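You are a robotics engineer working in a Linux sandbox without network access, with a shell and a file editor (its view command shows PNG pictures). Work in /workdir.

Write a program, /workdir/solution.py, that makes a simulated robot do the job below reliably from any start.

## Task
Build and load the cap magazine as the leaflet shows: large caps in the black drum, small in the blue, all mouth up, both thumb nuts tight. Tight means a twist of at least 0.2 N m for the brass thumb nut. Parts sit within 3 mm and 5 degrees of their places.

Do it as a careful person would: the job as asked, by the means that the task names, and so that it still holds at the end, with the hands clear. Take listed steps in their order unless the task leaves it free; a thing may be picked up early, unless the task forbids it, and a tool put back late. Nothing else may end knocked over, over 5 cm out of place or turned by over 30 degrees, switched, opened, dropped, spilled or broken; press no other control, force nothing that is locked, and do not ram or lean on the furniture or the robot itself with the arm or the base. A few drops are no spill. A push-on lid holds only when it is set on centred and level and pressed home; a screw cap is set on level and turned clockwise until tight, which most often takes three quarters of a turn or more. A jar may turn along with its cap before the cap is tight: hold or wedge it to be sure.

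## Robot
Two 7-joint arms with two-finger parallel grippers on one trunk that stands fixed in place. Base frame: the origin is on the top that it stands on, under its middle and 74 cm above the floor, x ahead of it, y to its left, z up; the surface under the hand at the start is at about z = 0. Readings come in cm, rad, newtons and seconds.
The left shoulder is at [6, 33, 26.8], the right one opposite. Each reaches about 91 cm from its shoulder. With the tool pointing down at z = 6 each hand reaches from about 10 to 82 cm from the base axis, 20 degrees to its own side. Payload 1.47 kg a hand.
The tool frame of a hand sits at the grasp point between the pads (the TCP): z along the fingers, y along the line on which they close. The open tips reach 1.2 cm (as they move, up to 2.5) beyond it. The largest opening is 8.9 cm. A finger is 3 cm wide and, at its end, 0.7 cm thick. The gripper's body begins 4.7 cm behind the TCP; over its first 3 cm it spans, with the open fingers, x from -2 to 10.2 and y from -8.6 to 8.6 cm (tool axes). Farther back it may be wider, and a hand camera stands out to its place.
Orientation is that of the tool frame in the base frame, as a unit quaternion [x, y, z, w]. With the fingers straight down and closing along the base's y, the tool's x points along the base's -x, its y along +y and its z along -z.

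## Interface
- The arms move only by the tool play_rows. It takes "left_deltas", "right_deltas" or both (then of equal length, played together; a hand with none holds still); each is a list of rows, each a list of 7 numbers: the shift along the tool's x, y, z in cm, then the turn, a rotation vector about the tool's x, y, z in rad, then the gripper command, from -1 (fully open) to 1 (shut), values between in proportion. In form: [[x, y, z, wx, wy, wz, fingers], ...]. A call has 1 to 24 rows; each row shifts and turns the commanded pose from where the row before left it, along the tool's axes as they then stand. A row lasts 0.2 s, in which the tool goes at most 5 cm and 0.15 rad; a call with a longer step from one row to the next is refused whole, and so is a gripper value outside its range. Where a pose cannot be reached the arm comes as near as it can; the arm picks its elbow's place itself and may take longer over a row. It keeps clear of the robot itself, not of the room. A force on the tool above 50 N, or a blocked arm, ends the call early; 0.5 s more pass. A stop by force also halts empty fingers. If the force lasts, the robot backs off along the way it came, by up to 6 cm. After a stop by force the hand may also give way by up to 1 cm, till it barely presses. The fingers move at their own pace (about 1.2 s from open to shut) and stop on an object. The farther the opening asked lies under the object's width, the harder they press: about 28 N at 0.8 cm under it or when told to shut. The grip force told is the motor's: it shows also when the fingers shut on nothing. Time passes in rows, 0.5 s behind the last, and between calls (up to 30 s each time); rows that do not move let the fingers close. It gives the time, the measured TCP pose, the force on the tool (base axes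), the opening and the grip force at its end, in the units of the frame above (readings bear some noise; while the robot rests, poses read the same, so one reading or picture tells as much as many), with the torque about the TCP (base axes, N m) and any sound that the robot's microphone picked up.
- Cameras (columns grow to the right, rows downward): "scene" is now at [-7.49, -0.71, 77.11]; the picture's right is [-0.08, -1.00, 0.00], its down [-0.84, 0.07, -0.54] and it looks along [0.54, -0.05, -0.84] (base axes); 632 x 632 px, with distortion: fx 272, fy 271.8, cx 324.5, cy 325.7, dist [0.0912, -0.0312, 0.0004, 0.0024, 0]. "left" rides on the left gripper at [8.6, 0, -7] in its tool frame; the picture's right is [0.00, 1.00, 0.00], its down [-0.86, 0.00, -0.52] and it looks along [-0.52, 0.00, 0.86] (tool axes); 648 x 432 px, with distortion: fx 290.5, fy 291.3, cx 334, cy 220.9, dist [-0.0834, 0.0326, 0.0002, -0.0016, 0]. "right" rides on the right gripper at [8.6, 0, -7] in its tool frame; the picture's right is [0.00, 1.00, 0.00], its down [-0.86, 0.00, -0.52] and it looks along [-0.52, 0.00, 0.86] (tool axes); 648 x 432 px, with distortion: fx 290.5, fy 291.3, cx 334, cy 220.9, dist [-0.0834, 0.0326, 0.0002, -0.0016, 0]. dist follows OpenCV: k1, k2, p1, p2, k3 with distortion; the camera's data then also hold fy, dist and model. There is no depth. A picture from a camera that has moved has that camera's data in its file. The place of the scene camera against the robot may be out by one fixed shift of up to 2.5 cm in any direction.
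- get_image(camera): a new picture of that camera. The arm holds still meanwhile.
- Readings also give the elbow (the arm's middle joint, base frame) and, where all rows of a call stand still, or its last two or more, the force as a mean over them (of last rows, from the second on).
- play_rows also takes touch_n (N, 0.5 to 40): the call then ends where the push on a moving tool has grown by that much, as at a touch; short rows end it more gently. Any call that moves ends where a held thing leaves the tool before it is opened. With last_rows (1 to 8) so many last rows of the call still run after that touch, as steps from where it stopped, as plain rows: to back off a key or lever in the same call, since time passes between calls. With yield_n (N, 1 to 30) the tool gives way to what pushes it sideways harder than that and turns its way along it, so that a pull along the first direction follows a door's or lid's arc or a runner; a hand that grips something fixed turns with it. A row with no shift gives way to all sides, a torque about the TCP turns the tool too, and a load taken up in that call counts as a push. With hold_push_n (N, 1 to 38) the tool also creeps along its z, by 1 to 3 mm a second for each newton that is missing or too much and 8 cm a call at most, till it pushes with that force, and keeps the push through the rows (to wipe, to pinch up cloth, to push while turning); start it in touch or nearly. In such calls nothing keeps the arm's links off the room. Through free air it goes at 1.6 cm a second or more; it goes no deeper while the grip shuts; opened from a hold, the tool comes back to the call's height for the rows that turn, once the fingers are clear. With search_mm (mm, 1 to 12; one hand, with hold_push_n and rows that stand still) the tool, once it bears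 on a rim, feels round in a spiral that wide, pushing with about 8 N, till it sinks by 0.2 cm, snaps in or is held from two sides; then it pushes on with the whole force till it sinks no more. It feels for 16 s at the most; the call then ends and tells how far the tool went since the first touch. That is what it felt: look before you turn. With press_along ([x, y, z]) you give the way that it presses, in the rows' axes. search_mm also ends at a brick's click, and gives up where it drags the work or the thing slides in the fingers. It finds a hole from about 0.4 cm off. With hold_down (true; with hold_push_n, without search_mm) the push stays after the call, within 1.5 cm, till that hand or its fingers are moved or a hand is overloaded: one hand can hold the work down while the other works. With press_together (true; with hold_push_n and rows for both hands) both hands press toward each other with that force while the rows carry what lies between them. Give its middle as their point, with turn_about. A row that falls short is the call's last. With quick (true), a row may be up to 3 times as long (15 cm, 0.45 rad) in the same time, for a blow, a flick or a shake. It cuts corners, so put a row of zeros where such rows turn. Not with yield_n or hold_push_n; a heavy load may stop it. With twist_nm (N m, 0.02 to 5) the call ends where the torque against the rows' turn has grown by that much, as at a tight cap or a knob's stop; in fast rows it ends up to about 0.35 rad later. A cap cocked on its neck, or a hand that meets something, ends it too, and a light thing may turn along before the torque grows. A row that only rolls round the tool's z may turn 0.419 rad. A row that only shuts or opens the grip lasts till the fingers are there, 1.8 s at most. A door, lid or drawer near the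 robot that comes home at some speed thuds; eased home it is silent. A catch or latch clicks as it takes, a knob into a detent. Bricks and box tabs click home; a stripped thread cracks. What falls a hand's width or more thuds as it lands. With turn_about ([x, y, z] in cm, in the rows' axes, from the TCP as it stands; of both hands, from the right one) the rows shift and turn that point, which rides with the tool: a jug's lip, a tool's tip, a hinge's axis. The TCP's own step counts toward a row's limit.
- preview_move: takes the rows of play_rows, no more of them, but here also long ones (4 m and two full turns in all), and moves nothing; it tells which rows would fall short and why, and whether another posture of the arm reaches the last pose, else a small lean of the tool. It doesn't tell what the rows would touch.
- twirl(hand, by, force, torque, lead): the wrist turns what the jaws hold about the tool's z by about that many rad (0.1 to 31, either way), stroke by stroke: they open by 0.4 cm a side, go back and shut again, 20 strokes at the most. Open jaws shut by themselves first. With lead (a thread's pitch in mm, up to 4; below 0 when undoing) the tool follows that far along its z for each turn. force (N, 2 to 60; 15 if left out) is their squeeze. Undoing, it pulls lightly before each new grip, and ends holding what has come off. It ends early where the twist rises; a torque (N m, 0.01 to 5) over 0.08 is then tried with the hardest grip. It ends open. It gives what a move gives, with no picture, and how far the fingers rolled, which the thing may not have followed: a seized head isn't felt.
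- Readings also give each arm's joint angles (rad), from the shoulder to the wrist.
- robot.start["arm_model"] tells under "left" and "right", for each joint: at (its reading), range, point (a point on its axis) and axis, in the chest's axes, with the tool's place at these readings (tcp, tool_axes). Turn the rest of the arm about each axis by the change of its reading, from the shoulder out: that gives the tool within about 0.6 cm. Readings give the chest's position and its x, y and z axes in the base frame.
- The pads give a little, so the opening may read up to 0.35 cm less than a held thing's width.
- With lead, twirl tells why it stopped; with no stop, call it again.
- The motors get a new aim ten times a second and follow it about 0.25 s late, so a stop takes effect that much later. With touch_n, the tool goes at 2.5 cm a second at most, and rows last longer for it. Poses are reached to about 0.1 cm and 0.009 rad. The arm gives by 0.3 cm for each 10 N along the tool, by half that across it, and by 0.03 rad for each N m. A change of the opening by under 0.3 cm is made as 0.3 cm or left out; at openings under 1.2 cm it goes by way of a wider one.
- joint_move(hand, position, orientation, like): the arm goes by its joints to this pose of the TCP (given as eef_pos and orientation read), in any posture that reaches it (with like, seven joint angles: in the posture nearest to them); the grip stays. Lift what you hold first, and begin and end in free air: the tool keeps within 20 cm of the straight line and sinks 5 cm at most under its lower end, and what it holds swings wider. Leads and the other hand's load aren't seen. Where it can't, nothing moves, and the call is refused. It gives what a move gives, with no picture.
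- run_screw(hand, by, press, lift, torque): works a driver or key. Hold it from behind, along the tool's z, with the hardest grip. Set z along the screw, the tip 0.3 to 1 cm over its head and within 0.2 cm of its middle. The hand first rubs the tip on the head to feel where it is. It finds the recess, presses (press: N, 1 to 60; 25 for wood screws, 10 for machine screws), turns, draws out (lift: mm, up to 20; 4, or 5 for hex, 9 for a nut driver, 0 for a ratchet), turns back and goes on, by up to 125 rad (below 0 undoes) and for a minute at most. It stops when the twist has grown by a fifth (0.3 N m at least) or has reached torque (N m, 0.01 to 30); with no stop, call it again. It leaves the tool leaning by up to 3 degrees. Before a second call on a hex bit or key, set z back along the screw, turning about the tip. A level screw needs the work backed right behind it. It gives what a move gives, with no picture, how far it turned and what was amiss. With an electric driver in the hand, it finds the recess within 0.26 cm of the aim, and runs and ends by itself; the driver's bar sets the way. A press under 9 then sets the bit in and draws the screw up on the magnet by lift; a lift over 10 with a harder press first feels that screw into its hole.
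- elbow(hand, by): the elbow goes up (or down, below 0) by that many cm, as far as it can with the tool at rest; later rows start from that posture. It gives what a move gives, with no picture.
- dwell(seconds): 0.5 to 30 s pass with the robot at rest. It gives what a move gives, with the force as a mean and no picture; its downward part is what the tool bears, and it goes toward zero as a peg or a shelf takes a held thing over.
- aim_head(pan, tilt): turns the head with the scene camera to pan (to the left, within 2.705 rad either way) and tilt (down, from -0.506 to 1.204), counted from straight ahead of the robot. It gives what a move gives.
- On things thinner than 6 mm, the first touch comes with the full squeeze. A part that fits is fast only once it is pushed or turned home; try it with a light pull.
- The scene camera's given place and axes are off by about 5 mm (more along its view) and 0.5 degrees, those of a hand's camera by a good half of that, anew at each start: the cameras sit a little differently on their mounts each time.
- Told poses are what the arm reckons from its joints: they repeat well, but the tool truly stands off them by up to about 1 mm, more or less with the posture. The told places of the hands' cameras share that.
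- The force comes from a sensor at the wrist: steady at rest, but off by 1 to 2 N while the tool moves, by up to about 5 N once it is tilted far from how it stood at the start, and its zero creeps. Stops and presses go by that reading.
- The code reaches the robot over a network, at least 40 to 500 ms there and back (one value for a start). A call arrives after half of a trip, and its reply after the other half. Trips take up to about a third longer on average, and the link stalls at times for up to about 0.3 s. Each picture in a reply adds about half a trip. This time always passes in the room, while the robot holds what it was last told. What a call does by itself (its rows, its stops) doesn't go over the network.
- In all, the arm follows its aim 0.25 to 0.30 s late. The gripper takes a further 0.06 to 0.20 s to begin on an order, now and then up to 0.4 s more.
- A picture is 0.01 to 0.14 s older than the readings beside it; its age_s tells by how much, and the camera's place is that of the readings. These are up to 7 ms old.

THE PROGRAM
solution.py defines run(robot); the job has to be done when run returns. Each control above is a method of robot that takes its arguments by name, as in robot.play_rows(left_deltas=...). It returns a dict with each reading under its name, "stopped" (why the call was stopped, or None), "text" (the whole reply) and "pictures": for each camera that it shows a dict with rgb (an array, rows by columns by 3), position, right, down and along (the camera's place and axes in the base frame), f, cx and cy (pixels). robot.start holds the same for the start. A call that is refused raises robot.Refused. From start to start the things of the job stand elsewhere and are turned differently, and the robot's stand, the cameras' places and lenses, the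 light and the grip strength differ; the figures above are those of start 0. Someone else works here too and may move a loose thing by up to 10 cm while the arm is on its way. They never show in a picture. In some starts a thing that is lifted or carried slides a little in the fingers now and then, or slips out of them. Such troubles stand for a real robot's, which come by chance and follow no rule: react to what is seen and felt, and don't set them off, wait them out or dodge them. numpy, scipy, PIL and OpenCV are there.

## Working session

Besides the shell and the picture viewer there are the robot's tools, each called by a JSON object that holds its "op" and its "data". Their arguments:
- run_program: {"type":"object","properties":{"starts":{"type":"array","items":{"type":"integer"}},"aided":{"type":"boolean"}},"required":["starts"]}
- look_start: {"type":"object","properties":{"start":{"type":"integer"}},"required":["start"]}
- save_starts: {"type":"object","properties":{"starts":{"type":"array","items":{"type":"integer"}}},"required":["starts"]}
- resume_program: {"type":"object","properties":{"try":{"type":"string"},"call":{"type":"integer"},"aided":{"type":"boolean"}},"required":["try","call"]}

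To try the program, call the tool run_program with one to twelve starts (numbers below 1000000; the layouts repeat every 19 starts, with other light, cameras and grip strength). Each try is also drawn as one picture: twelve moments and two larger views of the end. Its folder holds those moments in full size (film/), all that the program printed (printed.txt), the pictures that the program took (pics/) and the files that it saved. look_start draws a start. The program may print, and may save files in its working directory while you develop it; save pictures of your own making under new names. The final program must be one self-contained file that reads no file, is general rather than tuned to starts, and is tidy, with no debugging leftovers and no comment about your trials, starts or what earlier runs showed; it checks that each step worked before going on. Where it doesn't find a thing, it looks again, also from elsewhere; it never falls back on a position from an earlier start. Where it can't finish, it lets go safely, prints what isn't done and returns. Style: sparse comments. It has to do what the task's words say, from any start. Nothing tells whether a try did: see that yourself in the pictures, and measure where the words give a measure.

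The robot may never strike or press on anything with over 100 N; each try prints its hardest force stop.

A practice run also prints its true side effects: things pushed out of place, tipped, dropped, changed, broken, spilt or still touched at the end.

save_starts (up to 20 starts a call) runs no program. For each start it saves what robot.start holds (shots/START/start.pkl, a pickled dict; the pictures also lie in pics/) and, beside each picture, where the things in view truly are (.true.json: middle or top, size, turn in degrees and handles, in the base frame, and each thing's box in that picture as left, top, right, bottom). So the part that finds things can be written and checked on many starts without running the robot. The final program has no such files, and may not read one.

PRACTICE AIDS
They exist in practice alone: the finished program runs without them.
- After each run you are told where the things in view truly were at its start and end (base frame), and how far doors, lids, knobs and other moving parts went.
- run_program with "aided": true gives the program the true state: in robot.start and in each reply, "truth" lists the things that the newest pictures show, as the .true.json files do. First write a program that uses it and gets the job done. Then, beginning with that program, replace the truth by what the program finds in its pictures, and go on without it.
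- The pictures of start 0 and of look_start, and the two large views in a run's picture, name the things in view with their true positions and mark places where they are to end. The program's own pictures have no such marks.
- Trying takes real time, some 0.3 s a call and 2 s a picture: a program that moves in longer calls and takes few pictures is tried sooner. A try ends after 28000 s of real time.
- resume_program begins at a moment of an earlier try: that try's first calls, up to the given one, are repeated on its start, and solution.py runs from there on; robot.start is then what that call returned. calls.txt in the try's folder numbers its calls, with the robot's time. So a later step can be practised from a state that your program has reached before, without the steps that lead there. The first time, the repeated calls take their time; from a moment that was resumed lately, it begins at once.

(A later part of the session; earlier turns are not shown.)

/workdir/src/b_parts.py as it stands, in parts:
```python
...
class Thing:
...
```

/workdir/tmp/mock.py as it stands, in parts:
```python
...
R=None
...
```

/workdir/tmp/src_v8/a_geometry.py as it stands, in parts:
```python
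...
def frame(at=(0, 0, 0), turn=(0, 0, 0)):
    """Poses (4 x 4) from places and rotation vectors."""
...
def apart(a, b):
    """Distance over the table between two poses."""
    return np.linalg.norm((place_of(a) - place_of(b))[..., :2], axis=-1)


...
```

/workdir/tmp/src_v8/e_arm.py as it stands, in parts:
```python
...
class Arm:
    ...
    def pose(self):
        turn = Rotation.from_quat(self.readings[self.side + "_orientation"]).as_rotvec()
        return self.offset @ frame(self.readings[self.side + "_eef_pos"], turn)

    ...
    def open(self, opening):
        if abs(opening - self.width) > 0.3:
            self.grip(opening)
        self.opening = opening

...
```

```bash
cd /workdir; cat src/j_job.py src/z_dev.py
```

```text
# The job.

TWIST, THREAD_MM = 0.3, 1.25
LEAN_LIMITS = np.radians([3, 3, 3, 3.5, 4, 4, 4.5, 5])


class Assembler(Handler):

    @staticmethod
    def hover(seat):
        """The height of a part's foot over the table before it is lowered into its seat."""
        return max(seat.mouth, POST_TOP) + 0.8

    @staticmethod
    def depth(seat, floor):
        """How far down a part's foot is brought, with the finger tips floor over that."""
        return max(seat.pose[2, 3], seat.mouth + 0.1 - floor) if seat.kind in CAPS else seat.pose[2, 3] - 0.1

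    @staticmethod
    def perched(pose, seat):
        """Whether a part in this pose is a nut on the tip of its stud."""
        return seat.kind is NUT and apart(pose, seat.pose) < 0.5 and pose[2, 3] > NUT_FOOT

    def plan(self, thing, seat):
        depth = self.depth(seat, seat.kind.floor - 0.1)
        move = None
        if thing.kind is seat.kind and thing.upright and (thing.on_table or self.perched(thing.pose, seat)):
            move = self.plan_move(thing, raised(seat.pose, depth - seat.pose[2, 3]),
                                  TILTS[:1] if seat.kind is NUT else TILTS, self.hover(seat) - depth)
        rescue = None if move and move.cost < 15 else self.plan_rescue(thing)
        return min(filter(None, (move, rescue)), key=lambda plan: plan.cost, default=None)

    def choose(self, seat):
        """A thing to take next, its plan and its planner.

        Strays on the magazine come first, then the near and easy parts, then what hems them in; dragging comes last.
        """
        table, planner = self.table, partial(self.plan, seat=seat)
        parts = sorted(table.like(seat.kind), key=lambda t: (t.on_table, apart(t.pose, self.active.pose)))
        options = [(-20 * (not t.on_table and (t.located or t.kind not in CAPS)), t, planner) for t in parts]
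        for reach, other in itertools.product((1.5, 3.5), table.loose):
            near = any(beside(thing.middle, prisms_of(other.kind, other.pose)) < reach for thing in parts)
            options += [(20 + 2 * reach, other, planner)] * (near and other.kind not in (HOLDER, seat.kind))
        options += [(36, thing, self.plan_drag) for thing in parts if not seat.kind.period]
        least, best = np.inf, None
        for bias, thing, planner in options:
            plan = planner(thing) if least > max(bias, 0) + 2.5 else None
            if plan and bias + plan.cost < least:
                least, best = bias + plan.cost, (thing, plan, planner)
        if best is None:
            for thing in parts:
                table.forget(thing)
            raise Trouble(f"there is no way to take a {seat.kind.name}")
        return best

    def push_home(self, arm, seat, end):
        """Lowers the load into its seat, feeling for the way in if it meets a rim."""
        load, kind, view = self.load, seat.kind, arm.look()
        load.pose = np.linalg.inv(arm.pose) @ fit_held(view, kind, arm.pose @ load.pose)
        if kind in CAPS:
            view.hide([carried(arm.pose @ load.pose, kind.body)], 1)
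            end = frame(0.7 * pocket_shift(view, seat)) @ end
        floor = carried(np.linalg.inv(load.pose), box((-PAD, PAD), (0,), (tip_length(kind.width),)))[:, 2].min()
        level = raised(end, -end[2, 3]) @ np.linalg.inv(load.pose)
        inside = seat.pose[2, 3] + 0.3 if kind.period else seat.mouth - 0.17
        arm.lower(raised(level, seat.mouth + 0.35), 1.0, touch_n=5)
        arm.lower(raised(level, self.depth(seat, floor)), 0.25, touch_n=5)
        for _ in range(1 + (kind in DRUMS)):
            self.check_load(arm)
            if (arm.pose @ load.pose)[2, 3] > inside:
                arm.feel(4, 8)
        self.check_load(arm)
        if (arm.pose @ load.pose)[2, 3] > inside:
            raise Trouble(f"the {kind.name} does not go into its place")

    def twirl(self, arm, seat, way):
        """Turns a nut on (1) or off (-1) until something stops it; gives the reason and how far the fingers rolled."""
        lowest, rolled = NUT.floor + tip_length(NUT.width), 0.0
        for _ in range(7):
            stopped = arm.call("twirl", hand=arm.side, by=31 * way, force=15, torque=TWIST if way > 0 else 1.0,
                               lead=THREAD_MM * way)
            arm.opening = arm.width if arm.width > NUT.width + 0.3 else NUT.width - SPARE
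            rolled += self.readings.get("fingers rolled", 0.0)
            if stopped:
                return stopped, rolled
            unwind = -arm.joints[6] * np.sign(SHOULDERS[arm.side][1])
            centred = raised(frame(place_of(seat.pose)), max(lowest, arm.pose[2, 3] - NUT_FOOT))
            arm.follow(line(arm.pose, centred @ hand_down(yaw_of(arm.pose) + unwind), 3.0, unwind))
        return "", rolled

    def tighten(self, arm, seat):
        stopped, rolled = self.twirl(arm, seat, 1)
        cocked = rolled < 22 and (arm.pose @ self.load.pose)[2, 3] > NUT_FOOT + 0.45
        if cocked or "twist" not in stopped:
            self.twirl(arm, seat, -1)
            raise Trouble("the thumb nut does not run down its stud")

    def confirm(self, seats, view=None):
        """Looks, if need be from several sides, whether the parts are in their seats; empties those that fail."""
        middle = np.mean([place_of(seat.pose) for seat in seats], axis=0)
        for roll in (None, -1.6, 1.6):
            view = view or self.view_of([self.active], middle, 20, roll)
            seats, view = [seat for seat in seats if not (view and sits(view, seat))], None
            if not seats:
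                return True
        for seat in seats:
            seat.filled = False
            if not seat.kind.period:
                self.table.loose.append(Thing(seat.kind, raised(seat.pose, 0.3), 0.0))
        return False

    def straighten(self, drum, limit, roll):
        """Rights the caps that lean in a drum, and turns the drum back if it has turned; tells whether all was well."""
        caps = [s for s in self.table.mounted if s.kind in CAPS and apart(s.pose, drum.pose) < POCKET_RING + 0.1]
        middle = place_of(drum.pose) + 2.2 * UP
        views = self.views_around(middle, 15, 0.3, roll)
        if not views:
            return False
        for view in views:
            view.hide([carried(post, POST[POST[:, 2] > BASE_TOP]) for post in self.table.posts])
        shifts, leans = np.swapaxes([stance(views, cap) for cap in caps], 0, 1)
        turns = dot(shifts, np.array([cap.pose[:3, 1] for cap in caps])) / POCKET_RING
        pinches = [(cap, lean) for cap, lean in zip(caps, leans) if np.linalg.norm(lean) > limit]
        if abs(turns.mean()) > 0.8 * limit:
            pinches.append((caps[abs(turns).argmax()], caps[abs(turns).argmax()].pose[:3, 1]))
        drum.askew = bool(pinches)
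        for cap, way in pinches:
            self.steady(self.active, cap, cap.kind.height - 0.6, np.arctan2(way[1], way[0]))
        return not pinches

    def advance(self, seat):
        """Takes a part for a seat and mounts it, or lays it ready for that."""
        thing, plan = self.approach(*self.choose(seat))
        if plan.shift is not None:
            self.drag(thing, plan)
            return
        arm = plan.arm
        self.take(thing, plan)
        if plan.end is None:
            self.lift(arm)
            self.set_down(arm)
            return
        if not self.perched(arm.pose @ self.load.pose, seat):
            self.lift(arm)
            self.carry(arm, raised(plan.end, self.hover(seat) - plan.end[2, 3]))
        self.push_home(arm, seat, plan.end)
        if seat.kind is NUT:
            self.tighten(arm, seat)
        seat.filled, self.tried, self.barred = True, [], []
        self.release(arm)
        view = arm.look()
        if seat.kind in CAPS and not sits(view, seat, 0.2):
            self.steady(arm, seat, seat.kind.height - 0.6, yaw_of(seat.pose) + np.pi / 2)
            view = arm.look()
        self.confirm([seat], view)

    def fill(self, seat):
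        """Mounts a part; a cover that has fallen is only laid ready, since it may have struck the caps."""
        for _ in range(18):
            with self.attempt():
                self.tidy()
                if seat.filled or not self.seek(seat):
                    break
                if seat.kind is COVER and any(cover.disturbed and cover.on_table for cover in self.table.like(COVER)):
                    break
                self.advance(seat)
        return seat.filled

    def build(self, seats):
        """Fills seats in their order and makes sure of them."""
        for limit, roll in zip(LEAN_LIMITS, itertools.cycle((0.0, 0.6, -0.6))):
            if not all(self.fill(seat) for seat in seats):
                break
            with self.attempt():
                present = self.confirm([seat for seat in seats if not seat.kind.period])
                if present and all([self.straighten(seat, limit, roll) for seat in seats if seat.kind in DRUMS]):
                    break
        return all(seat.filled for seat in seats)

    def work(self):
        self.survey()
        seats = self.table.seats
        under_cover = [seat.kind for seat in seats].index(COVER)
        for _ in range(6):
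            if not self.build(seats[:under_cover]):
                break
            for cover in self.table.like(COVER):
                cover.disturbed = False
            if self.build(seats[under_cover:]) or self.table.covered:
                break

    def withdraw(self):
        if self.active is not None:
            for step in (self.tidy, self.tidy, self.park):
                with self.attempt():
                    step()

    def report(self):
        seats = self.table.seats if self.table else []
        empty = Counter(seat.kind.name for seat in seats if not seat.filled)
        faults = [f"{count} x {name} not mounted" for name, count in empty.items()]
        faults += [f"the {seat.kind.name} or a cap in it may be askew" for seat in seats if seat.askew]
        if seats and not faults:
            print("The magazine is built and loaded, and both thumb nuts are tight.")
        else:
            print(f"Not done: {'; '.join(faults) or 'nothing is mounted'}. Last trouble: {self.troubles[-1:]}")


def run(robot):
    job = Assembler(robot)
    try:
        with job.attempt():
            job.work()
    finally:
        job.withdraw()
        job.report()

# ---------------- development harness (not part of the final program) ----------------
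import pickle, time, traceback, os
LOG = open('log.txt', 'w')
def log(*a):
    print(*a, file=LOG, flush=True)
np.set_printoptions(precision=2, suppress=True, linewidth=200)
def ps(T):
    return f"{place_of(T)} yaw {np.degrees(yaw_of(T)):.1f} tilt {np.degrees(np.arccos(np.clip(abs(T[2,2]),0,1))):.1f}"
class Proxy:
    def __init__(s, r):
        s.r = r; s.start = r.start; s.Refused = r.Refused; s.n = 0; s.truth = None; s.t = 0; s.last = None; s.t0 = time.time()
    def __getattr__(s, name):
        def f(**kw):
            s.n += 1
            try:
                out = getattr(s.r, name)(**kw)
            except s.Refused as e:
                log(f'[{s.n}] {name} REFUSED {e}'); raise
            h = kw.get('hand') or ('left' if 'left_deltas' in kw else 'right' if 'right_deltas' in kw else None)
            opts = {k: v for k, v in kw.items() if 'deltas' not in k and k not in ('press_along', 'hand', 'position', 'orientation', 'like')}
            s.t = out.get('time_s', s.t)
            if name == 'get_image':
                s.truth = out.get('truth'); s.last = out['pictures']
                log(f'[{s.n}] picture {kw["camera"]}')
            elif name == 'preview_move':
                log(f'[{s.n}] preview', out['text'][:200].replace('\n', ' '))
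            elif h:
                T = frame(out[h + '_eef_pos'], Rotation.from_quat(out[h + '_orientation']).as_rotvec())
                extra = {k: v for k, v in out.items() if not k.startswith(('left_', 'right_', 'chest', 'head', 'time_s', 'text', 'pictures', 'truth', 'stopped')) and 'joints allow' not in k}
                log(f"[{s.n}] t={s.t} {name} {h[0]} n={len(kw.get(h + '_deltas', []))} {opts or ''} {ps(T)} w={out[h + '_width']} gf={out[h + '_gripper_force']} F={out[h + '_ft_force']} q={np.array(out[h + '_joint angles']).round(1).tolist()} {('STOP ' + out['stopped']) if out['stopped'] else ''} {extra or ''}")
            return out
        return f
NAMES = {'large weld cap': LARGE_CAP, 'small weld cap': SMALL_CAP, 'brass thumb nut': NUT, 'black drum': BLACK_DRUM, 'blue drum': BLUE_DRUM, 'clear cover': COVER, 'large cap holder': HOLDER, 'small cap holder': HOLDER}
JOB = None
def true_of(kind, pose):
    R = JOB.robot
    c = carried(pose, [(0, 0, kind.height / 2)])[0]
    L = [t for t in (R.truth or []) if NAMES.get(t['name']) is kind or (kind in CAPS and NAMES.get(t['name']) in CAPS)]
    if not L: return 'no truth'
    t = min(L, key=lambda t: np.linalg.norm(np.array(t['centre']) - c))
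    dy = np.degrees(wrap(np.radians(t['yaw'] - 90) - yaw_of(pose), kind.period)) if kind.period else 0
    return f"TRUE {t['name']} d={np.array(t['centre']) - c} dyaw {dy:.1f} tilt {t['tilt']}"
def traced(owner, name, after=None, before=None):
    f = owner[name] if isinstance(owner, dict) else getattr(owner, name)
    def g(*a, **k):
        if before: before(*a, **k)
        try:
            r = f(*a, **k)
        except Trouble as e:
            if not getattr(e, 'told', 0): log(f'  TROUBLE in {name}: {e}'); e.told = 1
            raise
        if after: after(r, *a, **k)
        return r
    if isinstance(owner, dict): owner[name] = g
    else: setattr(owner, name, g)
STATES = {}
def keep(r, arm):
    tb = JOB.table
    STATES[JOB.robot.n] = dict(side=arm.side, mount=arm.mount, offset=arm.offset, pose=arm.pose, width=arm.width, opening=arm.opening, truth=JOB.robot.truth, bench=tb.bench, leaflet=tb.leaflet,
        bare=np.packbits(tb.bare), spots=tb.spots[[0, -1]], seats=[(t.kind.name, t.pose, t.mouth, t.filled) for t in tb.seats],
        loose=[(t.kind.name, t.pose, t.quality) for t in tb.loose], mounted=[(t.kind.name, t.pose) for t in tb.mounted], load=JOB.load and (JOB.load.kind.name, JOB.load.pose))
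    if KEEP: pickle.dump(STATES, open('states.pkl', 'wb'))
KEEP = True
traced(Arm, 'look', keep)
traced(globals(), 'calibrate', lambda r, sights, b: log('  calibrate', len(sights), ps(r[0]), {h: (place_of(o), place_of(m), np.degrees(turn_of(m))) for h, (o, m) in r[1].items()}, 'rms', round(r[2], 2)))
def show_table(r=None, *a):
    tb = JOB.table
    log('  leaflet', ps(tb.leaflet))
    for t in tb.loose: log('   ', t.kind.name, ps(t.pose), round(t.quality, 2))
traced(Table, 'absorb', lambda r, tb, v: log('  absorb:', [sum(t.kind is k for t in tb.loose) for k in LOOSE], 'odd', [(t.kind.name, t.middle.round(1).tolist(), round(float(t.pose[2, 2]), 1), round(t.quality, 2)) for t in tb.loose if not (t.upright and t.on_table)], 'unseen', tb.unseen.sum()))
traced(Surveyor, 'survey', show_table)
@contextmanager
def _attempt(self):
    try:
        yield
    except Trouble as trouble:
        self.troubles.append(str(trouble))
    except (LookupError, ValueError, cv2.error) as trouble:
        log('  BUG', traceback.format_exc()); self.troubles.append('BUG ' + str(trouble))
Mover.attempt = _attempt
def attach(job):
    global JOB
    JOB = job
    return job
traced(Handler, 'examine', lambda r, j, arm, th: log('  examine', r.kind.name, ps(r.pose), round(r.quality, 2), 'moved', round(float(apart(r.pose, th.pose)), 2), true_of(r.kind, r.pose)))
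traced(Assembler, 'plan', lambda r, j, th, seat=None: log('  plan', th.kind.name, th.middle, r and (r.arm.side, round(r.cost, 2), ps(r.grasp), 'RESCUE w %.2f' % r.width if r.end is None else '')))
traced(globals(), 'fit_held', lambda r, v, k, pose: log('  held', k.name, 'fit shift', place_of(r) - place_of(pose), round(np.degrees(wrap(yaw_of(r) - yaw_of(pose))), 1), true_of(k, pose)))
traced(Assembler, 'confirm', lambda r, j, seats, view=None: log('  confirm', r, [true_of(s.kind, s.pose) for s in seats[:1]], [t['tilt'] for t in j.robot.truth or [] if len(seats) > 1]))
traced(Handler, 'steady', lambda r, j, arm, cap, *a: log('  steadied', true_of(cap.kind, cap.pose)))
traced(globals(), 'stance', lambda r, views, seat: log('  stance', place_of(seat.pose), 'shift', r[0, :2], 'lean', np.degrees(r[1, :2]).round(1), np.degrees(np.linalg.norm(r[1])).round(1), true_of(seat.kind, seat.pose)))
traced(Handler, 'free_place', lambda r, j, arm, turn: log('  free place', turn, r is not None and ps(r)))
traced(globals(), 'find_leaning', lambda r, v, k, near: log('  leaning', k.name, ps(r.pose), round(r.quality, 2), true_of(k, r.pose)))
traced(globals(), 'find_tumbled', lambda r, v, k, near: log('  tumbled', k.name, r.middle, round(np.degrees(np.arccos(np.clip(r.pose[2, 2], -1, 1)))), round(r.quality, 2), true_of(k, r.pose)))
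traced(Assembler, 'sift', lambda r, j, k, near: log('  sifted', near, ''.join(str(int(s.filled)) for s in j.table.seats)))
traced(Assembler, 'fill', before=lambda j, seat: seat.filled or log('=== fill', seat.kind.name, ps(seat.pose)))
traced(Handler, 'plan_drag', lambda r, j, th: log('  plan drag', th.kind.name, th.middle, th.pose[:3, 2], r and (r.arm.side, round(r.cost, 2), ps(r.grasp), r.shift)))
traced(Handler, 'drag', lambda r, j, th, p: log('  dragged', true_of(th.kind, th.pose)))
for _n in ('go', 'approach', 'choose', 'take', 'tidy', 'advance', 'seek', 'lookout', 'steady'): traced(Assembler, _n)
def restore(job, blob):
    import base64, zlib
    d = pickle.loads(zlib.decompress(base64.b64decode(blob)))
    kinds = {k.name: k for k in LOOSE}
    tb = job.table = Table(d['bench'], d['bench'] @ d['leaflet'])
    tb.bare[:] = (tb.spots[:, 0] > 15) & (tb.spots[:, 0] < 75) & (abs(tb.spots[:, 1]) < 35); tb.unseen[:] = False
    tb.loose = [Thing(kinds[k], p, q) for k, p, q in d['loose']]
    tb.seats = [Seat(kinds[k], p, mouth=m, filled=f) for k, p, m, f in d['seats']]
    for arm in job.arms:
        arm.offset, arm.mount = d['fix'][arm.side]; arm.opening = arm.width
        if arm.side == d['side']: job.active = arm; arm.opening = d.get('opening', arm.width)
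    job.load = d['load'] and Thing(kinds[d['load'][0]], d['load'][1])
def harness(robot, body, blob=None):
    P = Proxy(robot)
    if blob:
        import base64, zlib
        P.start = dict(robot.start, arm_model=pickle.loads(zlib.decompress(base64.b64decode(blob)))['arm_model'])
    job = attach(Assembler(P))
    try:
        if blob: restore(job, blob)
        body(job)
    except Exception:
        log(traceback.format_exc()); print(traceback.format_exc()[-600:])
    job.withdraw()
    job.report()
    print('t', P.t, 'troubles', dict(__import__('collections').Counter(t[-75:][:40] if 'left the tool' not in t else 'slip' for t in job.troubles)))
def run(robot):
    harness(robot, lambda job: job.work())
```

```bash
cd /workdir; cat tmp/mock.py; cat tmp/e_rain.py; cat tmp/summ.sh
```

```text
# kinematic mock: python tmp/mock.py layouts(comma) [drop probability] [seed] [v]
import sys, pickle, glob, time, traceback, io, os
import numpy as np
G={}
for f in sorted(glob.glob('/workdir/src/[a-y]_*.py')): exec(compile(open(f).read(),f,'exec'),G)
globals().update({k:v for k,v in G.items() if not k.startswith('__')})
np.set_printoptions(precision=2,suppress=True,linewidth=170)
L=pickle.load(open('/workdir/tmp/layouts.pkl','rb')); KINDS={k.name:k for k in LOOSE}
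V=len(sys.argv)>4
def say(*a):
    if V: print(*a)
GRAY=np.full((432,648,3),(120,130,135),np.uint8)
class Robot:
    class Refused(Exception): pass
    def __init__(s,n,p,seed):
        st=pickle.load(open(f'/workdir/shots/{n}/start.pkl','rb')); st.pop('pictures',None)
        s.start=st; s.p=p; s.rng=np.random.default_rng(seed+100*n); s.t=0; s.calls=0
        s.kin={h:Arm(s,h,{}) for h in SHOULDERS}
        s.q={h:np.array(st[h+'_joint angles']) for h in SHOULDERS}; s.w={h:8.8 for h in SHOULDERS}
        s.world=Table(L[n]['bench'],L[n]['leaflet']); s.world.loose=[Thing(KINDS[k],P.copy()) for k,P in L[n]['things']]; s.world.lay_out(1)
        s.held=None; s.events=[]; s.mingap=9; s.cpu=time.process_time(); s.think=0
    def tool(s,h): return s.kin[h].chain(s.q[h])[2]
    def reply(s,stopped=None,**more):
        out=dict(stopped=stopped,time_s=s.t,**more); s.calls+=1; s.t+=0.5
        for h in SHOULDERS:
            T=s.tool(h); out.update({h+'_eef_pos':place_of(T).tolist(),h+'_orientation':Rotation.from_matrix(T[:3,:3]).as_quat().tolist(),h+'_width':s.w[h],h+'_joint angles':s.q[h].tolist()})
        s.cpu=time.process_time(); return out
    def enter(s): s.think+=time.process_time()-s.cpu
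    def check(s,h,path):
        o='left' if h=='right' else 'right'
        ob=np.array([(x,y,0,0,0,r,z-r,z+r) for x,y,z,r in s.kin[o].balls(s.q[o],8.8) if r>1.5])
        g=Mover.gaps(s.kin[h],path,s.w[h],np.vstack([s.world.obstacles(),ob])).min()
        if g<-0.12 and s.held is None or g<-0.5: s.events.append(f'COLLISION {g:.2f} {h} at {place_of(s.tool(h))}'); say(s.events[-1])
    def settle(s,th,fell=False):
        for seat in s.world.seats:
            if seat.kind is th.kind and not seat.filled and apart(seat.pose,th.pose)<.25 and th.pose[2,3]<seat.mouth and th.upright: seat.filled=True; return
        c=th.middle; k=th.kind
        if fell: c=c+np.r_[s.rng.normal(0,1.2,2),0]
        how=s.rng.integers(3) if fell and k is NUT else -1
        if how==2: th.pose=frame(th.middle)@pitched(np.pi)@frame((0,0,-.9))
        if how==0: th.pose=frame(th.middle)@frame((0,0,-.9))
        if fell and k in CAPS or how==1 or abs(th.pose[2,2])<.5:
            hd=s.rng.uniform(0,7) if fell else np.arctan2(th.pose[1,2],th.pose[0,2]); P=frame((0,0,k.radius))@yawed(hd)@pitched(np.pi/2)@frame((0,0,-k.height/2))
        elif th.pose[2,2]>0: P=yawed(yaw_of(th.pose))
        else: P=frame((0,0,k.height))@pitched(np.pi)
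        for i in range(300):
            at=c*(1,1,0)+np.r_[s.rng.normal(0,.05*i,2),0]; pts=carried(frame(at)@P,k.shell)
            if beside(pts,s.world.obstacles()).min()>(.05 if fell else -.1): th.pose=frame(at)@P; break
            if k in CAPS and beside(at,prisms_of(BASE,s.world.bench))<0 and beside(pts,[p for m in s.world.mounted for p in prisms_of(m.kind,m.pose)]+[(*place_of(p)[:2],0,0,0,.8,0,0) for p in s.world.posts]).min()>0.05:
                th.pose=frame(at+1.4*UP)@P; break
        if not fell and i>0: s.events.append(f'bad set-down {k.name}')
        s.world.loose.append(th)
    def fingers(s,h,g):
        want=4.44*(1-g)-.04; T=s.tool(h)
        if s.held and s.held[0]==h:
            if want>s.w[h]+.1: th=s.held[1]; th.pose=T@s.held[2]; s.held=None; s.settle(th); s.w[h]=want; s.t+=.5
            return
        if want<s.w[h]-.1:
            for th in s.world.loose:
                m=carried(np.linalg.inv(T),[th.middle])[0]
                if abs(m[0])<2.3 and abs(m[1])<.5 and -1<m[2]<3.6:
                    wd=th.kind.height if abs(dot(th.pose[:3,2],T[:3,1]))>.7 else th.kind.width
                    if want<wd: s.world.loose.remove(th); s.held=(h,th,np.linalg.inv(T)@th.pose); s.w[h]=wd-.03; s.t+=.7; s.fuse=s.rng.integers(2,14) if s.rng.random()<s.p and th.kind.name in os.environ.get('ONLY',th.kind.name) else -1; return
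        s.t+=abs(want-s.w[h])/7; s.w[h]=want
    def slip(s,h):
        if s.held and s.held[0]==h:
            s.fuse-=1
            if s.fuse==0:
                th=s.held[1]; th.pose=s.tool(h)@s.held[2]; s.held=None; s.settle(th,True); s.w[h]=th.kind.width-.9; s.events.append('drop '+th.kind.name); say('   DROP',th.kind.name,th.middle); return True
    def play_rows(s,left_deltas=None,right_deltas=None,**o):
        s.enter(); h='left' if left_deltas else 'right'; rows=np.array(left_deltas or right_deltas)
        if len(rows)>24 or np.linalg.norm(rows[:,:3],axis=1).max()>5 or np.linalg.norm(rows[:,3:6],axis=1).max()>.15: raise s.Refused('row too long')
        T0=T=s.tool(h); path=[]; stopped=None
        for r in rows:
            s.fingers(h,r[6]); new=T@frame(r[:3],r[3:6]); s.t+=max(.2,np.linalg.norm(r[:3])/2.5*('touch_n' in o))
            if 'touch_n' in o and s.held and Thing(s.held[1].kind,new@s.held[2]).bottom<-.12: stopped='force on the tool changed'; break
            q=s.kin[h].track(s.q[h],np.concatenate([line(T,new,1.0),[new]]))
            if q is None: s.events.append(f'SHORT {h} {place_of(new)}'); say(s.events[-1]); break
            s.q[h]=q[-1]; T=new; path.append(q[-1])
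            if np.linalg.norm(r[:3])>.3 and s.slip(h): stopped='the held thing left the tool'; break
        if 'hold_push_n' in o and s.w[h]<.2:
            for th in list(s.world.loose):
                if np.linalg.norm((carried(T0,[(0,0,2.5)])[0]-th.middle)[:2])<1.6 and not th.kind.period:
                    d=(place_of(T)-place_of(T0))*(1,1,0); ax=th.pose[:3,2]
                    if abs(ax[2])<.5: d=(d+ax*dot(d,ax))/2
                    th.pose=frame(d)@th.pose
                    if th.bottom>1 and beside(th.middle,s.world.ledges())>0: s.world.loose.remove(th); s.settle(th,True)
        elif path: s.check(h,np.array(path))
        return s.reply(stopped)
    def joint_move(s,hand,position,orientation,like):
        s.enter(); goal=frame(position,Rotation.from_quat(orientation).as_rotvec()); q=s.kin[hand].track(np.array(like),[goal]*4)
        if q is None or s.rng.random()<.03: raise s.Refused('no way')
        if s.table_known: s.check(hand,np.linspace(s.q[hand],q[-1],20))
        s.t+=1+abs(q[-1]-s.q[hand]).max(); s.q[hand]=q[-1]; return s.reply()
    table_known=False
    def preview_move(s,left_deltas=None,right_deltas=None):
        s.t+=.4; h='left' if left_deltas else 'right'; r=np.array(left_deltas or right_deltas)[0]; T=s.tool(h)@frame(r[:3],r[3:6])
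        return dict(text='fall short' if clearance(placed_balls(T,hand_balls(s.w[h]))[None],KEEP_OUT[-4:])[0]<float(os.environ.get('FUSS',.15)) else 'ok')
    def twirl(s,hand,by,**o):
        s.enter(); T=s.tool(hand); s.q[hand]=s.kin[hand].track(s.q[hand],[raised(T,4.6-(T@s.held[2])[2,3])]*3)[-1]
        s.fingers(hand,.07); s.t+=130; return s.reply('the twist at the wrist rose')
    def get_image(s,camera):
        s.enter(); E=s.tool(camera)@frame(CAMERA); R=E[:3,:3]; s.t+=.3
        return s.reply(pictures={camera:dict(rgb=GRAY,f=290.,fy=290.,cx=330.,cy=220.,dist=[0]*5,position=place_of(E),right=R@(0,1,0),down=R@unit(np.array((-.86,0,-.52))),along=R@unit(np.array((-.52,0,.86))))})
R=None
def visible(view,t):
    ray=t.middle-place_of(view.eye)
    return np.linalg.norm(ray)<52 and ray@view.eye[:3,2]>3 and view.sample(view.open,view.project(carried(t.pose,t.kind.body))).mean()>.6
G['find_things']=lambda view,kinds,floor:[Thing(t.kind,t.pose.copy(),.6) for t in R.world.loose if t.kind in kinds and visible(view,t) and floor(view.project(t.middle)) is not None and (floor(view.project(t.middle))>0)!=t.on_table]
def fake_refine(view,thing):
    c=[t for t in R.world.loose if t.kind is thing.kind and np.linalg.norm(t.middle-thing.middle)<.3]
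    return (c[0].pose.copy(),.8) if c else (thing.pose,.1)
G['stance']=lambda views,seat:(SL.append(sum(ramp(np.linalg.norm(unit(place_of(v.eye)-seat.middle)[:2]),.35,.7) for v in views)),np.zeros((2,3)))[1]
SL=[]
G['find_leaning']=lambda views,kind,near:next((Thing(kind,t.pose.copy(),.7) for t in R.world.loose if t.kind is kind),Thing(kind,frame(near),0))
G['refine']=fake_refine; G['fit_held']=lambda v,k,p:p
G['sits']=lambda v,seat,*a:any(s.filled and s.kind is seat.kind and apart(s.pose,seat.pose)<.1 for s in R.world.seats)
View.discount=lambda s,o:None
Table.is_gone=staticmethod(lambda view,t:visible(view,t) and not any(x.kind is t.kind and np.linalg.norm(x.middle-t.middle)<.5 for x in R.world.loose))
def fb(s): R.table_known=True; return Table(R.world.bench,R.world.bench@R.world.leaflet)
Surveyor.find_bench=fb; Surveyor.read_labels=lambda s,v:1
View.fit=lambda s,pose,*a,**k:(pose,.9,1)
G['find_screws']=lambda v,b:[(i,p) for i,p in enumerate(carried(b,SCREWS))]
G['calibrate']=lambda sights,b:(b,{h:(np.eye(4),np.eye(4)) for h in SHOULDERS},.1)
def trace(cls,name,f):
    old=getattr(cls,name)
    def g(*a,**k):
        r=old(*a,**k); f(r,*a); return r
    setattr(cls,name,g)
PL=[]
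trace(Handler,'drag',lambda r,j,th,p:(PL.append((p.cost,'drag',True)),say('   DRAG',th.middle,p.arm.side,p.shift,f'cost {p.cost:.1f} tilt {np.degrees(np.arccos(min(1,-p.grasp[2,2]))):.0f}')))
trace(Handler,'take',lambda _,j,th,r:(PL.append((r.cost,th.kind.name,r.end is None)),say(f't={R.t:.0f} take',th.kind.name,th.middle,r.arm.side,f'cost {r.cost:.1f} tilt {np.degrees(np.arccos(min(1,-r.grasp[2,2]))):.0f}','RESCUE %.1f'%r.width if r.end is None else '')))
_init=Trouble.__init__
def ti(s,m): _init(s,m); say('   trouble:',m)
Trouble.__init__=ti
import contextlib
@contextlib.contextmanager
def _att(self):
    try: yield
    except Trouble as t: self.troubles.append(str(t))
Mover.attempt=_att
def one(n,p,seed):
    global R
    R=Robot(n,p,seed); job=Assembler(R); PL.clear(); SL.clear(); t0=time.time()
    try: job.work()
    except Trouble as e: job.troubles.append('FATAL '+str(e))
    except Exception: traceback.print_exc()
    job.withdraw()
    import collections
    print(n,'OK  ' if all(s.filled for s in R.world.seats) else 'FAIL '+str([s.kind.name for s in R.world.seats if not s.filled][:1]),f't={R.t:.0f} think={R.think:.0f} calls={R.calls} takes={len(PL)} rescues={sum(p[2] for p in PL)} slant={min(SL or [0]):.1f} maxcost={max([p[0] for p in PL] or [0]):.1f}',dict(collections.Counter(t[:50] for t in job.troubles if 'left the tool' not in t)),[e for e in R.events if not e.startswith('drop')][:4],'drops',sum(e.startswith('drop') for e in R.events),flush=True)
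    return job
if __name__=='__main__':
    ns=range(19) if sys.argv[1]=='all' else [int(x) for x in sys.argv[1].split(',')]
    for n in ns: one(n,float(sys.argv[2]) if len(sys.argv)>2 else 0,int(sys.argv[3]) if len(sys.argv)>3 else 0)
def rain(job, chances, seed, spread=1.6):
    """lets go of the load near its seat, with the chance given for its kind"""
    push = job.push_home; rng = np.random.default_rng(seed); done = set()
    def hook(arm, seat, end):
        if id(seat) in done or rng.random() > chances.get(seat.kind, 0) or (arm.pose @ job.load.pose)[2, 3] < job.hover(seat) - 0.4:
            return push(arm, seat, end)
        done.add(id(seat))
        off = np.r_[rng.normal(0, spread * rng.choice([0.3, 1, 1.5]), 2), rng.uniform(0, 0.8)]
        start = arm.pose; goal = frame(off) @ start; moving = rng.random() < 0.5
        if np.isfinite(job.strain(arm, goal[None], arm.width + 2.0, job.obstacles(arm))).all():
            if moving:
                far = frame(unit(off * (1, 1, 0)) * 3) @ goal
                if np.isfinite(job.strain(arm, far[None], arm.width + 2.0, job.obstacles(arm))).all():
                    arm.slide(far, 2.0); arm.opening = arm.width + 1.6; arm.slide(goal, 1.2)
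            else:
                arm.slide(goal, 2.0)
        arm.grip(seat.kind.width + 1.6); arm.follow(np.array([arm.pose] * 5)); job.retreat = arm.pose[2, 3]
        arm.look()
        odd = [(t['name'][:5], np.round(carried(np.linalg.inv(job.table.bench), [t['centre']])[0], 1).tolist(), t['tilt']) for t in job.robot.truth if t['tilt'] > 2]
        log('  DROPPING', seat.kind.name, off, moving, 'ODD', odd); pass
        raise Trouble('scripted drop')
    job.push_home = hook
def run(robot):
    def body(job):
        rain(job, {LARGE_CAP: 0.7, SMALL_CAP: 0.7}, int(abs(robot.start['left_eef_pos'][0]) * 1000))
        job.survey(); S = job.table.seats
        log('  BUILT', job.build(S[:14]))
    harness(robot, body)
#!/bin/bash
# summ.sh RUN : end tilts, troubles, twirls
for r in runs/$1*; do echo "== $r"; 
grep "confirm" $r/log.txt | grep -v "\[\]$" | sed -e 's/.*\] \[/[/' | tr -d ', ' | tr '\n' ' ' | cut -c1-200; echo
grep "twirl" $r/log.txt | sed -e "s/.*q=\[[^,]*, [^,]*, \([^,]*\),.*rolled': \([-0-9]*\).*/q3=\1:\2/" | tr '\n' ' '; echo
grep "TROUBLE\|BUG\|steadied\|confirm False" $r/log.txt | cut -c1-130 | sed -e 's/steadied.*tilt/steadied/' | uniq -c
done
```

```bash
cd /workdir; python - <<'E'
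s=open('tmp/mock.py').read()
if 'find_tumbled' not in s:
    s=s.replace("G['refine']=fake_refine;","G['find_tumbled']=lambda views,kind,near:next((Thing(kind,t.pose.copy(),.75,located=True) for t in R.world.loose if t.kind is kind and not t.on_table and apart(t.pose,frame(near))<7),Thing(kind,frame(near),0))\nG['refine']=fake_refine;")
    open('tmp/mock.py','w').write(s)
E
(timeout 560 python -u tmp/mock.py 0,1,2,3,4,5,6,7,8,9 0.25 1 > tmp/m0.txt 2>&1 &) ; timeout 560 python -u tmp/mock.py 10,11,12,13,14,15,16,17,18 0.25 1 > tmp/m1.txt 2>&1; sleep 5; cut -c1-330 tmp/m0.txt tmp/m1.txt
```

```text
0 OK   t=1568 think=204 calls=806 takes=50 rescues=23 slant=2.3 maxcost=12.3 {} [] drops 15
1 OK   t=924 think=95 calls=417 takes=25 rescues=5 slant=1.3 maxcost=21.6 {'there is no free way': 2, 'the thumb nut is too near the robot': 1} [] drops 3
2 OK   t=966 think=58 calls=446 takes=27 rescues=6 slant=2.2 maxcost=13.4 {'the small cap has left the fingers': 1, 'the fingers met something at the small cap': 1} ['SHORT right [ 20.31 -18.92   4.86]'] drops 5
3 OK   t=1043 think=47 calls=478 takes=29 rescues=8 slant=2.2 maxcost=10.0 {'the blue drum has left the fingers': 1} [] drops 8
10 OK   t=1335 think=197 calls=637 takes=35 rescues=13 slant=2.2 maxcost=15.9 {'the small cap has left the fingers': 1} [] drops 7
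11 OK   t=1292 think=70 calls=642 takes=41 rescues=19 slant=2.2 maxcost=11.9 {'the thumb nut has left the fingers': 1} [] drops 10
12 OK   t=1575 think=142 calls=803 takes=50 rescues=23 slant=2.2 maxcost=15.6 {} [] drops 16
```

```bash
cd /workdir; cat tmp/t2.py; echo ------; cat tmp/t1.py; echo -----; cat tmp/reg.py; echo ----; cat off.py
```

```text
import sys; sys.path.insert(0,'/workdir')
from off import *
import off; del image
CASES=pickle.load(open('tmp/t1.pkl','rb'))
exec(open('tmp/tum.py').read())
ims=[]; E=[]
for ci,c in enumerate(CASES):
    t=c['t']; kind=NAMES[t['name']]
    seated=t['tilt']<20 and t['centre'][2]<2.95
    if seated and ci%4 or ci%2!=int(sys.argv[1]): continue
    V=[]
    for n,f,s,v in views(c['run'],set(c['ns'])):
        if not V:
            tb=Table(s['bench'],s['bench']@s['leaflet']); tb.seats=[Seat(KINDS[k],p,mouth=m,filled=fl and i<2) for i,(k,p,m,fl) in enumerate(s['seats'])]
            tb.loose=[Thing(KINDS[k],p,q) for k,p,q in s['loose'] if abs(p[2,3])<.2 and p[2,2]>.99]
            for seat in tb.seats[2:14]:
                seat.filled=any(np.linalg.norm(o['centre']-seat.middle)<.35 and o['tilt']<20 for o in c['others'])
        v.hide([np.array(o['centre'])+NAMES[o['name']].radius*1.15*unit(np.random.randn(200,3)) for o in c['others'] if not (o['tilt']<20 and o['centre'][2]<2.95)])
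        tb.absorb(v); V.append(v)
        v.hide([carried(x.pose,x.kind.body) for x in tb.loose if x.on_table and not x.kind.period])
    single=min(tb.like(kind),key=lambda x:np.linalg.norm(x.middle-t['centre']),default=None)
    t0=time.time(); th=find_tumbled(V,kind,c['near']*(1,1,0)); dt=time.time()-t0
    o=min([t]+c['others'],key=lambda o:np.linalg.norm(th.middle-o['centre']))
    d=th.middle-o['centre']; tilt=np.degrees(np.arccos(np.clip(th.pose[2,2],-1,1)))
    ds=single.middle-t['centre'] if single else np.zeros(3)+9
    bad=np.linalg.norm(d[:2])>.25 or abs(d[2])>.35 or abs(tilt-o['tilt'])>20
    E.append((np.linalg.norm(d[:2]),d[2],tilt-o['tilt'],th.quality,seated))
    if bad or o is not t or th.quality<.72: print(ci,c['run'][-3:],c['k'],'seated' if seated else '','OTHER' if o is not t else '',o['name'][:5],o['tilt'],o['centre'][2],'| d',d,'tilt %.0f q %.2f'%(tilt,th.quality),'t %.1f'%dt,'| single',ds,single and round(np.degrees(np.arccos(single.pose[2,2]))),'BAD' if bad else '',flush=True)
    if bad or '-a' in sys.argv:
        for v in V: ims.append(crop(v,[(th.pose,[kind.body,kind.edges[1]],(0,255,0))],half=2.4*v.scale(th.middle),size=125,gain=1.2,text=f"{ci} {o['tilt']} q{th.quality:.2f}"))
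if ims: sheet(ims,12,f'tmp/a{sys.argv[1]}.png')
E=np.array(E); print(np.percentile(E[E[:,4]==0],[0,5,50,95,100],axis=0).round(2))
------
# dataset: for each drop three views (cached), the true state of the dropped cap
import sys; sys.path.insert(0,'/workdir')
from off import *
import re, ast
CASES=[]
for d in sorted(glob.glob('runs/036*')):
    S=pickle.load(open(d+'/states.pkl','rb')); prev=[]
    for l in open(d+'/log.txt'):
        m=re.match(r'\s+DROPPED (\d+) (\[.*?\]) (\[.*?\])',l)
        if not m: continue
        k,ns,near=int(m[1]),ast.literal_eval(m[2]),np.array(ast.literal_eval(m[3]))
        if len(ns)<2: continue
        caps={}
        for n in ns:
            for t in S[n]['truth']:
                if 'weld' in t['name'] and t['centre'][2]>1.5: caps[tuple(t['centre'])]=t
        caps=list(caps.values()); name='large weld cap' if k<8 else 'small weld cap'
        new=[t for t in caps if t['name']==name and not any(np.linalg.norm(np.subtract(t['centre'],p['centre']))<.25 for p in prev)]
        if new:
            t=min(new,key=lambda t:np.linalg.norm(np.subtract(t['centre'],near)))
            CASES.append(dict(run=d[5:],k=k,ns=ns,near=near,t=t,others=[c for c in caps if c is not t]))
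        prev=caps
pickle.dump(CASES,open('tmp/t1.pkl','wb'))
import collections
print(len(CASES),collections.Counter((c['t']['name'][:5],round(c['t']['tilt']/10)*10,c['t']['centre'][2]) for c in CASES))
ims=[]
for c in CASES:
    t=c['t']
    if t['tilt']<20 and t['centre'][2]<2.95: continue
    kind=NAMES[t['name']]
    for n,f,s,v in views(c['run'],set(c['ns'])):
        ims.append(crop(v,[(frame(t['centre']),[lathe((.02,0),(.01,.02))],(0,255,0))],half=2.4*v.scale(np.array(t['centre'])),size=100,gain=1.2,text=f"{c['run'][-3:]} {c['k']} {t['tilt']}\n{t['centre'][2]}" if n==c['ns'][0] else ''))
sheet(ims,15)
-----
# detection regression over all logged views with truth: reg.py run...   (crops of the errors -> tmp/a.png)
import sys; sys.path.insert(0,'/workdir')
from off import *
import collections
C=collections.Counter(); ims=[]; T0=0; N=0
for run in sys.argv[1:]:
  last=pickle.load(open(glob.glob(f'/workdir/runs/{run}*')[0]+'/states.pkl','rb')).popitem()[1]
  for n,f,s,v in views(run):
    if s.get('load') or not s['truth']: continue
    tb=table_of(s); tb.bench=last['bench']; tb.loose=[t for t in tb.loose if t.kind.period]; old=list(tb.loose); filled=list(tb.mounted)
    t0=time.time(); tb.absorb(v); T0+=time.time()-t0; N+=1
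    found=[t for t in tb.loose if t not in old]
    for t in s['truth']:
        k=NAMES.get(t['name'])
        if k is None or k.period: continue
        c=np.array(t['centre']); d=np.linalg.norm(c-place_of(v.eye))
        if any(np.linalg.norm(x.middle-c)<.6 for x in tb.mounted) or d>40: continue
        vis=v.sample(v.open,v.project(c+box((-.8,.8),(-.8,.8),(0,)))).mean()
        if vis<0.97 or (c-place_of(v.eye))@v.eye[:3,2]<3: continue
        tag=('near' if d<22 else 'far','lying' if t['tilt']>45 else 'up','raised' if c[2]>1.3 else '')
        g=[x for x in found if np.linalg.norm(x.middle[:2]-c[:2])<1.1]
        r='missed' if not g else 'kind' if g[0].kind is not k else 'pose' if abs(np.degrees(np.arccos(np.clip(g[0].pose[2,2],-1,1)))-t['tilt'])>45 else 'off' if np.linalg.norm(g[0].middle-c)>.4 else 'ok'
        C[tag+(r,)]+=1
        if r!='ok' and not (run=='010' and n>249):
            it=[(frame(c),[lathe((.02,0),(.02,.02))],(0,0,255))]+[(x.pose,[x.kind.body,x.kind.edges[1]],(0,255,0)) for x in g]
            ims.append(crop(v,it,half=2.2*v.scale(c),size=180,text=f"{run[:3]} {n} {t['name'][:5]} t{t['tilt']} d{d:.0f}\n{r} {g and g[0].kind.name[:5]}"))
    for x in found:
        if x.kind.period or len(s['truth'])>=16 and x.on_table: continue
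        if not any(np.linalg.norm(np.array(t['centre'][:2])-x.middle[:2])<1.2 for t in s['truth']):
            C['ghost',x.on_table]+=1; ims.append(crop(v,[(x.pose,[x.kind.body],(0,255,255))],half=2.2*v.scale(x.middle),size=180,text=f"{run[:3]} {n} ghost {x.kind.name[:5]}\n{x.quality:.2f}"))
for k in sorted(C,key=str): print(k,C[k])
print('s per view',T0/N,len(ims)); sheet(ims[:60],10)
----
# offline helpers
import sys, glob, json, pickle, numpy as np, cv2, time
def load(*names):
    g={}
    for f in sorted(glob.glob('/workdir/src/[a-y]_*.py')):
        exec(compile(open(f).read(),f,'exec'),g)
    return g
globals().update({k:v for k,v in load().items() if not k.startswith('__')})
def pic(f):
    d=json.load(open(f[:-4]+'.json')); d['rgb']=cv2.imread(f)[:,:,::-1].copy(); return d
def truth(f): return json.load(open(f[:-4]+'.true.json'))['things']
def image(v): return np.clip(np.exp(v.colour)-8,0,255).astype(np.uint8)[:,:,::-1].copy()
def crop(v,items,half=None,size=300,gain=1.0,text=''):
    """items: list of (pose,outlines,colour)"""
    uv=v.project(np.vstack([carried(items[0][0],o) for o in items[0][1]])); c=(uv.min(0)+uv.max(0))/2
    half=half or np.ptp(uv,axis=0).max()*.65+4; s=size/2/half
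    M=np.array([[s,0,size/2-s*c[0]],[0,s,size/2-s*c[1]]])
    im=image(v).astype(np.float32); im*=(.7+.3*v.open)[...,None]
    im=cv2.warpAffine(np.clip(255*(im/255)**(1/gain),0,255).astype(np.uint8),M,(size,size),flags=cv2.INTER_CUBIC)
    for T,outs,col in items:
        p,n=v.contour(T,outs)
        for q in (v.project(carried(T,p))-c)*s+size/2:
            if abs(q).max()<5000: cv2.circle(im,tuple(int(x) for x in (q*8).round()),8,col,-1,cv2.LINE_AA,3)
    for i,t in enumerate(text.split('\n')): cv2.putText(im,t,(3,13+14*i),0,.42,(255,255,255),3); cv2.putText(im,t,(3,13+14*i),0,.42,(0,0,0),1)
    return im
def sheet(ims,cols,out='/workdir/tmp/a.png'):
    ims=list(ims); H=max(i.shape[0] for i in ims);W=max(i.shape[1] for i in ims)
    ims=[cv2.copyMakeBorder(i,0,H-i.shape[0],0,W-i.shape[1],0) for i in ims]
    while len(ims)%cols: ims.append(ims[0]*0)
    cv2.imwrite(out,np.vstack([np.hstack(ims[i:i+cols]) for i in range(0,len(ims),cols)]))
np.set_printoptions(precision=2,suppress=True,linewidth=170)
KINDS={k.name:k for k in LOOSE}
NAMES={'large weld cap':LARGE_CAP,'small weld cap':SMALL_CAP,'brass thumb nut':NUT,'black drum':BLACK_DRUM,'blue drum':BLUE_DRUM,'clear cover':COVER,'large cap holder':HOLDER,'small cap holder':HOLDER}
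def views(run,only=None,last_mount=True):
    """yields (n,file,state,view)"""
    d=glob.glob(f'/workdir/runs/{run}*')[0]; S=pickle.load(open(d+'/states.pkl','rb'))
    fs=[f for f in sorted(glob.glob(d+'/pics/*.png'),key=lambda f:int(f.split('/')[-1].split('_')[0])) if 'scene' not in f and '/000_' not in f]
    fs=fs[-len(S):]
    mounts={s['side']:(s.get('offset',np.eye(4)),s['mount']) for s in S.values()}
    for (n,s),f in zip(S.items(),fs):
        if only is not None and n not in only: continue
        v=View(pic(f)); v.correct(*(mounts[s['side']] if last_mount else (s.get('offset',np.eye(4)),s['mount']))); v.hide([carried(s['pose'],c) for c in finger_clouds(s['width'])])
        yield n,f,s,v
def table_of(s,blue=None):
    t=Table(s['bench'],s['bench']@s['leaflet']); t.loose=[Thing(KINDS[k],p,q) for k,p,q in s['loose']]
    for b in (1,-1):
        t.lay_out(b)
        for x in t.seats: x.filled=any(k==x.kind.name and apart(p,x.pose)<1 for k,p in s['mounted'])
        if len(t.mounted)==len(s['mounted']): break
    return t
def draw(v,things,text=''):
    im=image(v); im=(im*(.7+.3*v.open)[...,None]).astype(np.uint8)
    for t in things:
        p,_=v.contour(t.pose,[t.kind.body,*t.kind.edges[1:2]] if t.kind is not COVER else t.kind.edges)
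        for q in v.project(carried(t.pose,p)):
            if abs(q).max()<5000: cv2.circle(im,tuple(int(x) for x in (q*8).round()),6,(0,255,0) if t.upright else (255,0,255),-1,cv2.LINE_AA,3)
    cv2.putText(im,text,(5,20),0,.6,(0,0,255),2); return im
```

```bash
cd /workdir; pkill -f mock.py; sed -e "s/^exec(open('tmp\/tum.py').read())//" -e 's/tb.absorb(v); V.append(v)/tb.absorb(v,kind); V.append(v)/' tmp/t2.py > tmp/t3.py; (timeout 570 python -u tmp/t3.py 0 > tmp/o1.txt 2>&1 &); timeout 570 python -u tmp/t3.py 1 > tmp/o2.txt 2>&1; sleep 8; cut -c1-170 tmp/o1.txt tmp/o2.txt
```

```text
6 115 12   small 90 3.5 | d [-0.06 -0.03  0.11] tilt 95 q 0.69 t 8.9 | single [-0.03 -0.04 -0.05] 90 
38 118 10   small 0 3.7 | d [-0.21  0.18  0.09] tilt 18 q 0.88 t 6.3 | single [-0.42  0.67 -0.25] 90 BAD
64 121 8   small 90 2.0 | d [ 0.06  0.05 -0.09] tilt 99 q 0.71 t 6.0 | single [-25.1   -9.51  -1.2 ] 0 
27 117 4   large 93 3.5 | d [ 0.01 -0.04 -0.04] tilt 86 q 0.70 t 7.1 | single [ 0.07 -0.07  0.1 ] 90 
47 119 12  OTHER small 90 3.5 | d [ 1.38 -1.03 -0.93] tilt 162 q 0.74 t 6.2 | single [ -8.03 -11.    -1.2 ] 0 BAD
[[ 0.02 -0.93 -6.95  0.7   0.  ]
 [ 0.03 -0.17 -2.94  0.75  0.  ]
 [ 0.06 -0.01  2.56  0.83  0.  ]
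 [ 0.16  0.14 13.98  0.94  0.  ]
 [ 1.72  0.19 71.66  0.95  0.  ]]
```

```bash
cd /workdir; sleep 20; cut -c1-170 tmp/o1.txt; ls -la tmp/a0.png tmp/a1.png
```

```text
6 115 12   small 90 3.5 | d [-0.06 -0.03  0.11] tilt 95 q 0.69 t 8.9 | single [-0.03 -0.04 -0.05] 90 
38 118 10   small 0 3.7 | d [-0.21  0.18  0.09] tilt 18 q 0.88 t 6.3 | single [-0.42  0.67 -0.25] 90 BAD
64 121 8   small 90 2.0 | d [ 0.06  0.05 -0.09] tilt 99 q 0.71 t 6.0 | single [-25.1   -9.51  -1.2 ] 0 
[[ 0.02 -0.11 -0.66  0.69  0.  ]
 [ 0.02 -0.1   0.53  0.71  0.  ]
 [ 0.08 -0.02  1.83  0.86  0.  ]
 [ 0.18  0.12  8.6   0.91  0.  ]
 [ 0.28  0.13 18.38  0.93  0.  ]]
-rw-r--r-- 1 agent agent 74472 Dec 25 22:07 tmp/a0.png
-rw-r--r-- 1 agent agent 66758 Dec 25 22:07 tmp/a1.png
```

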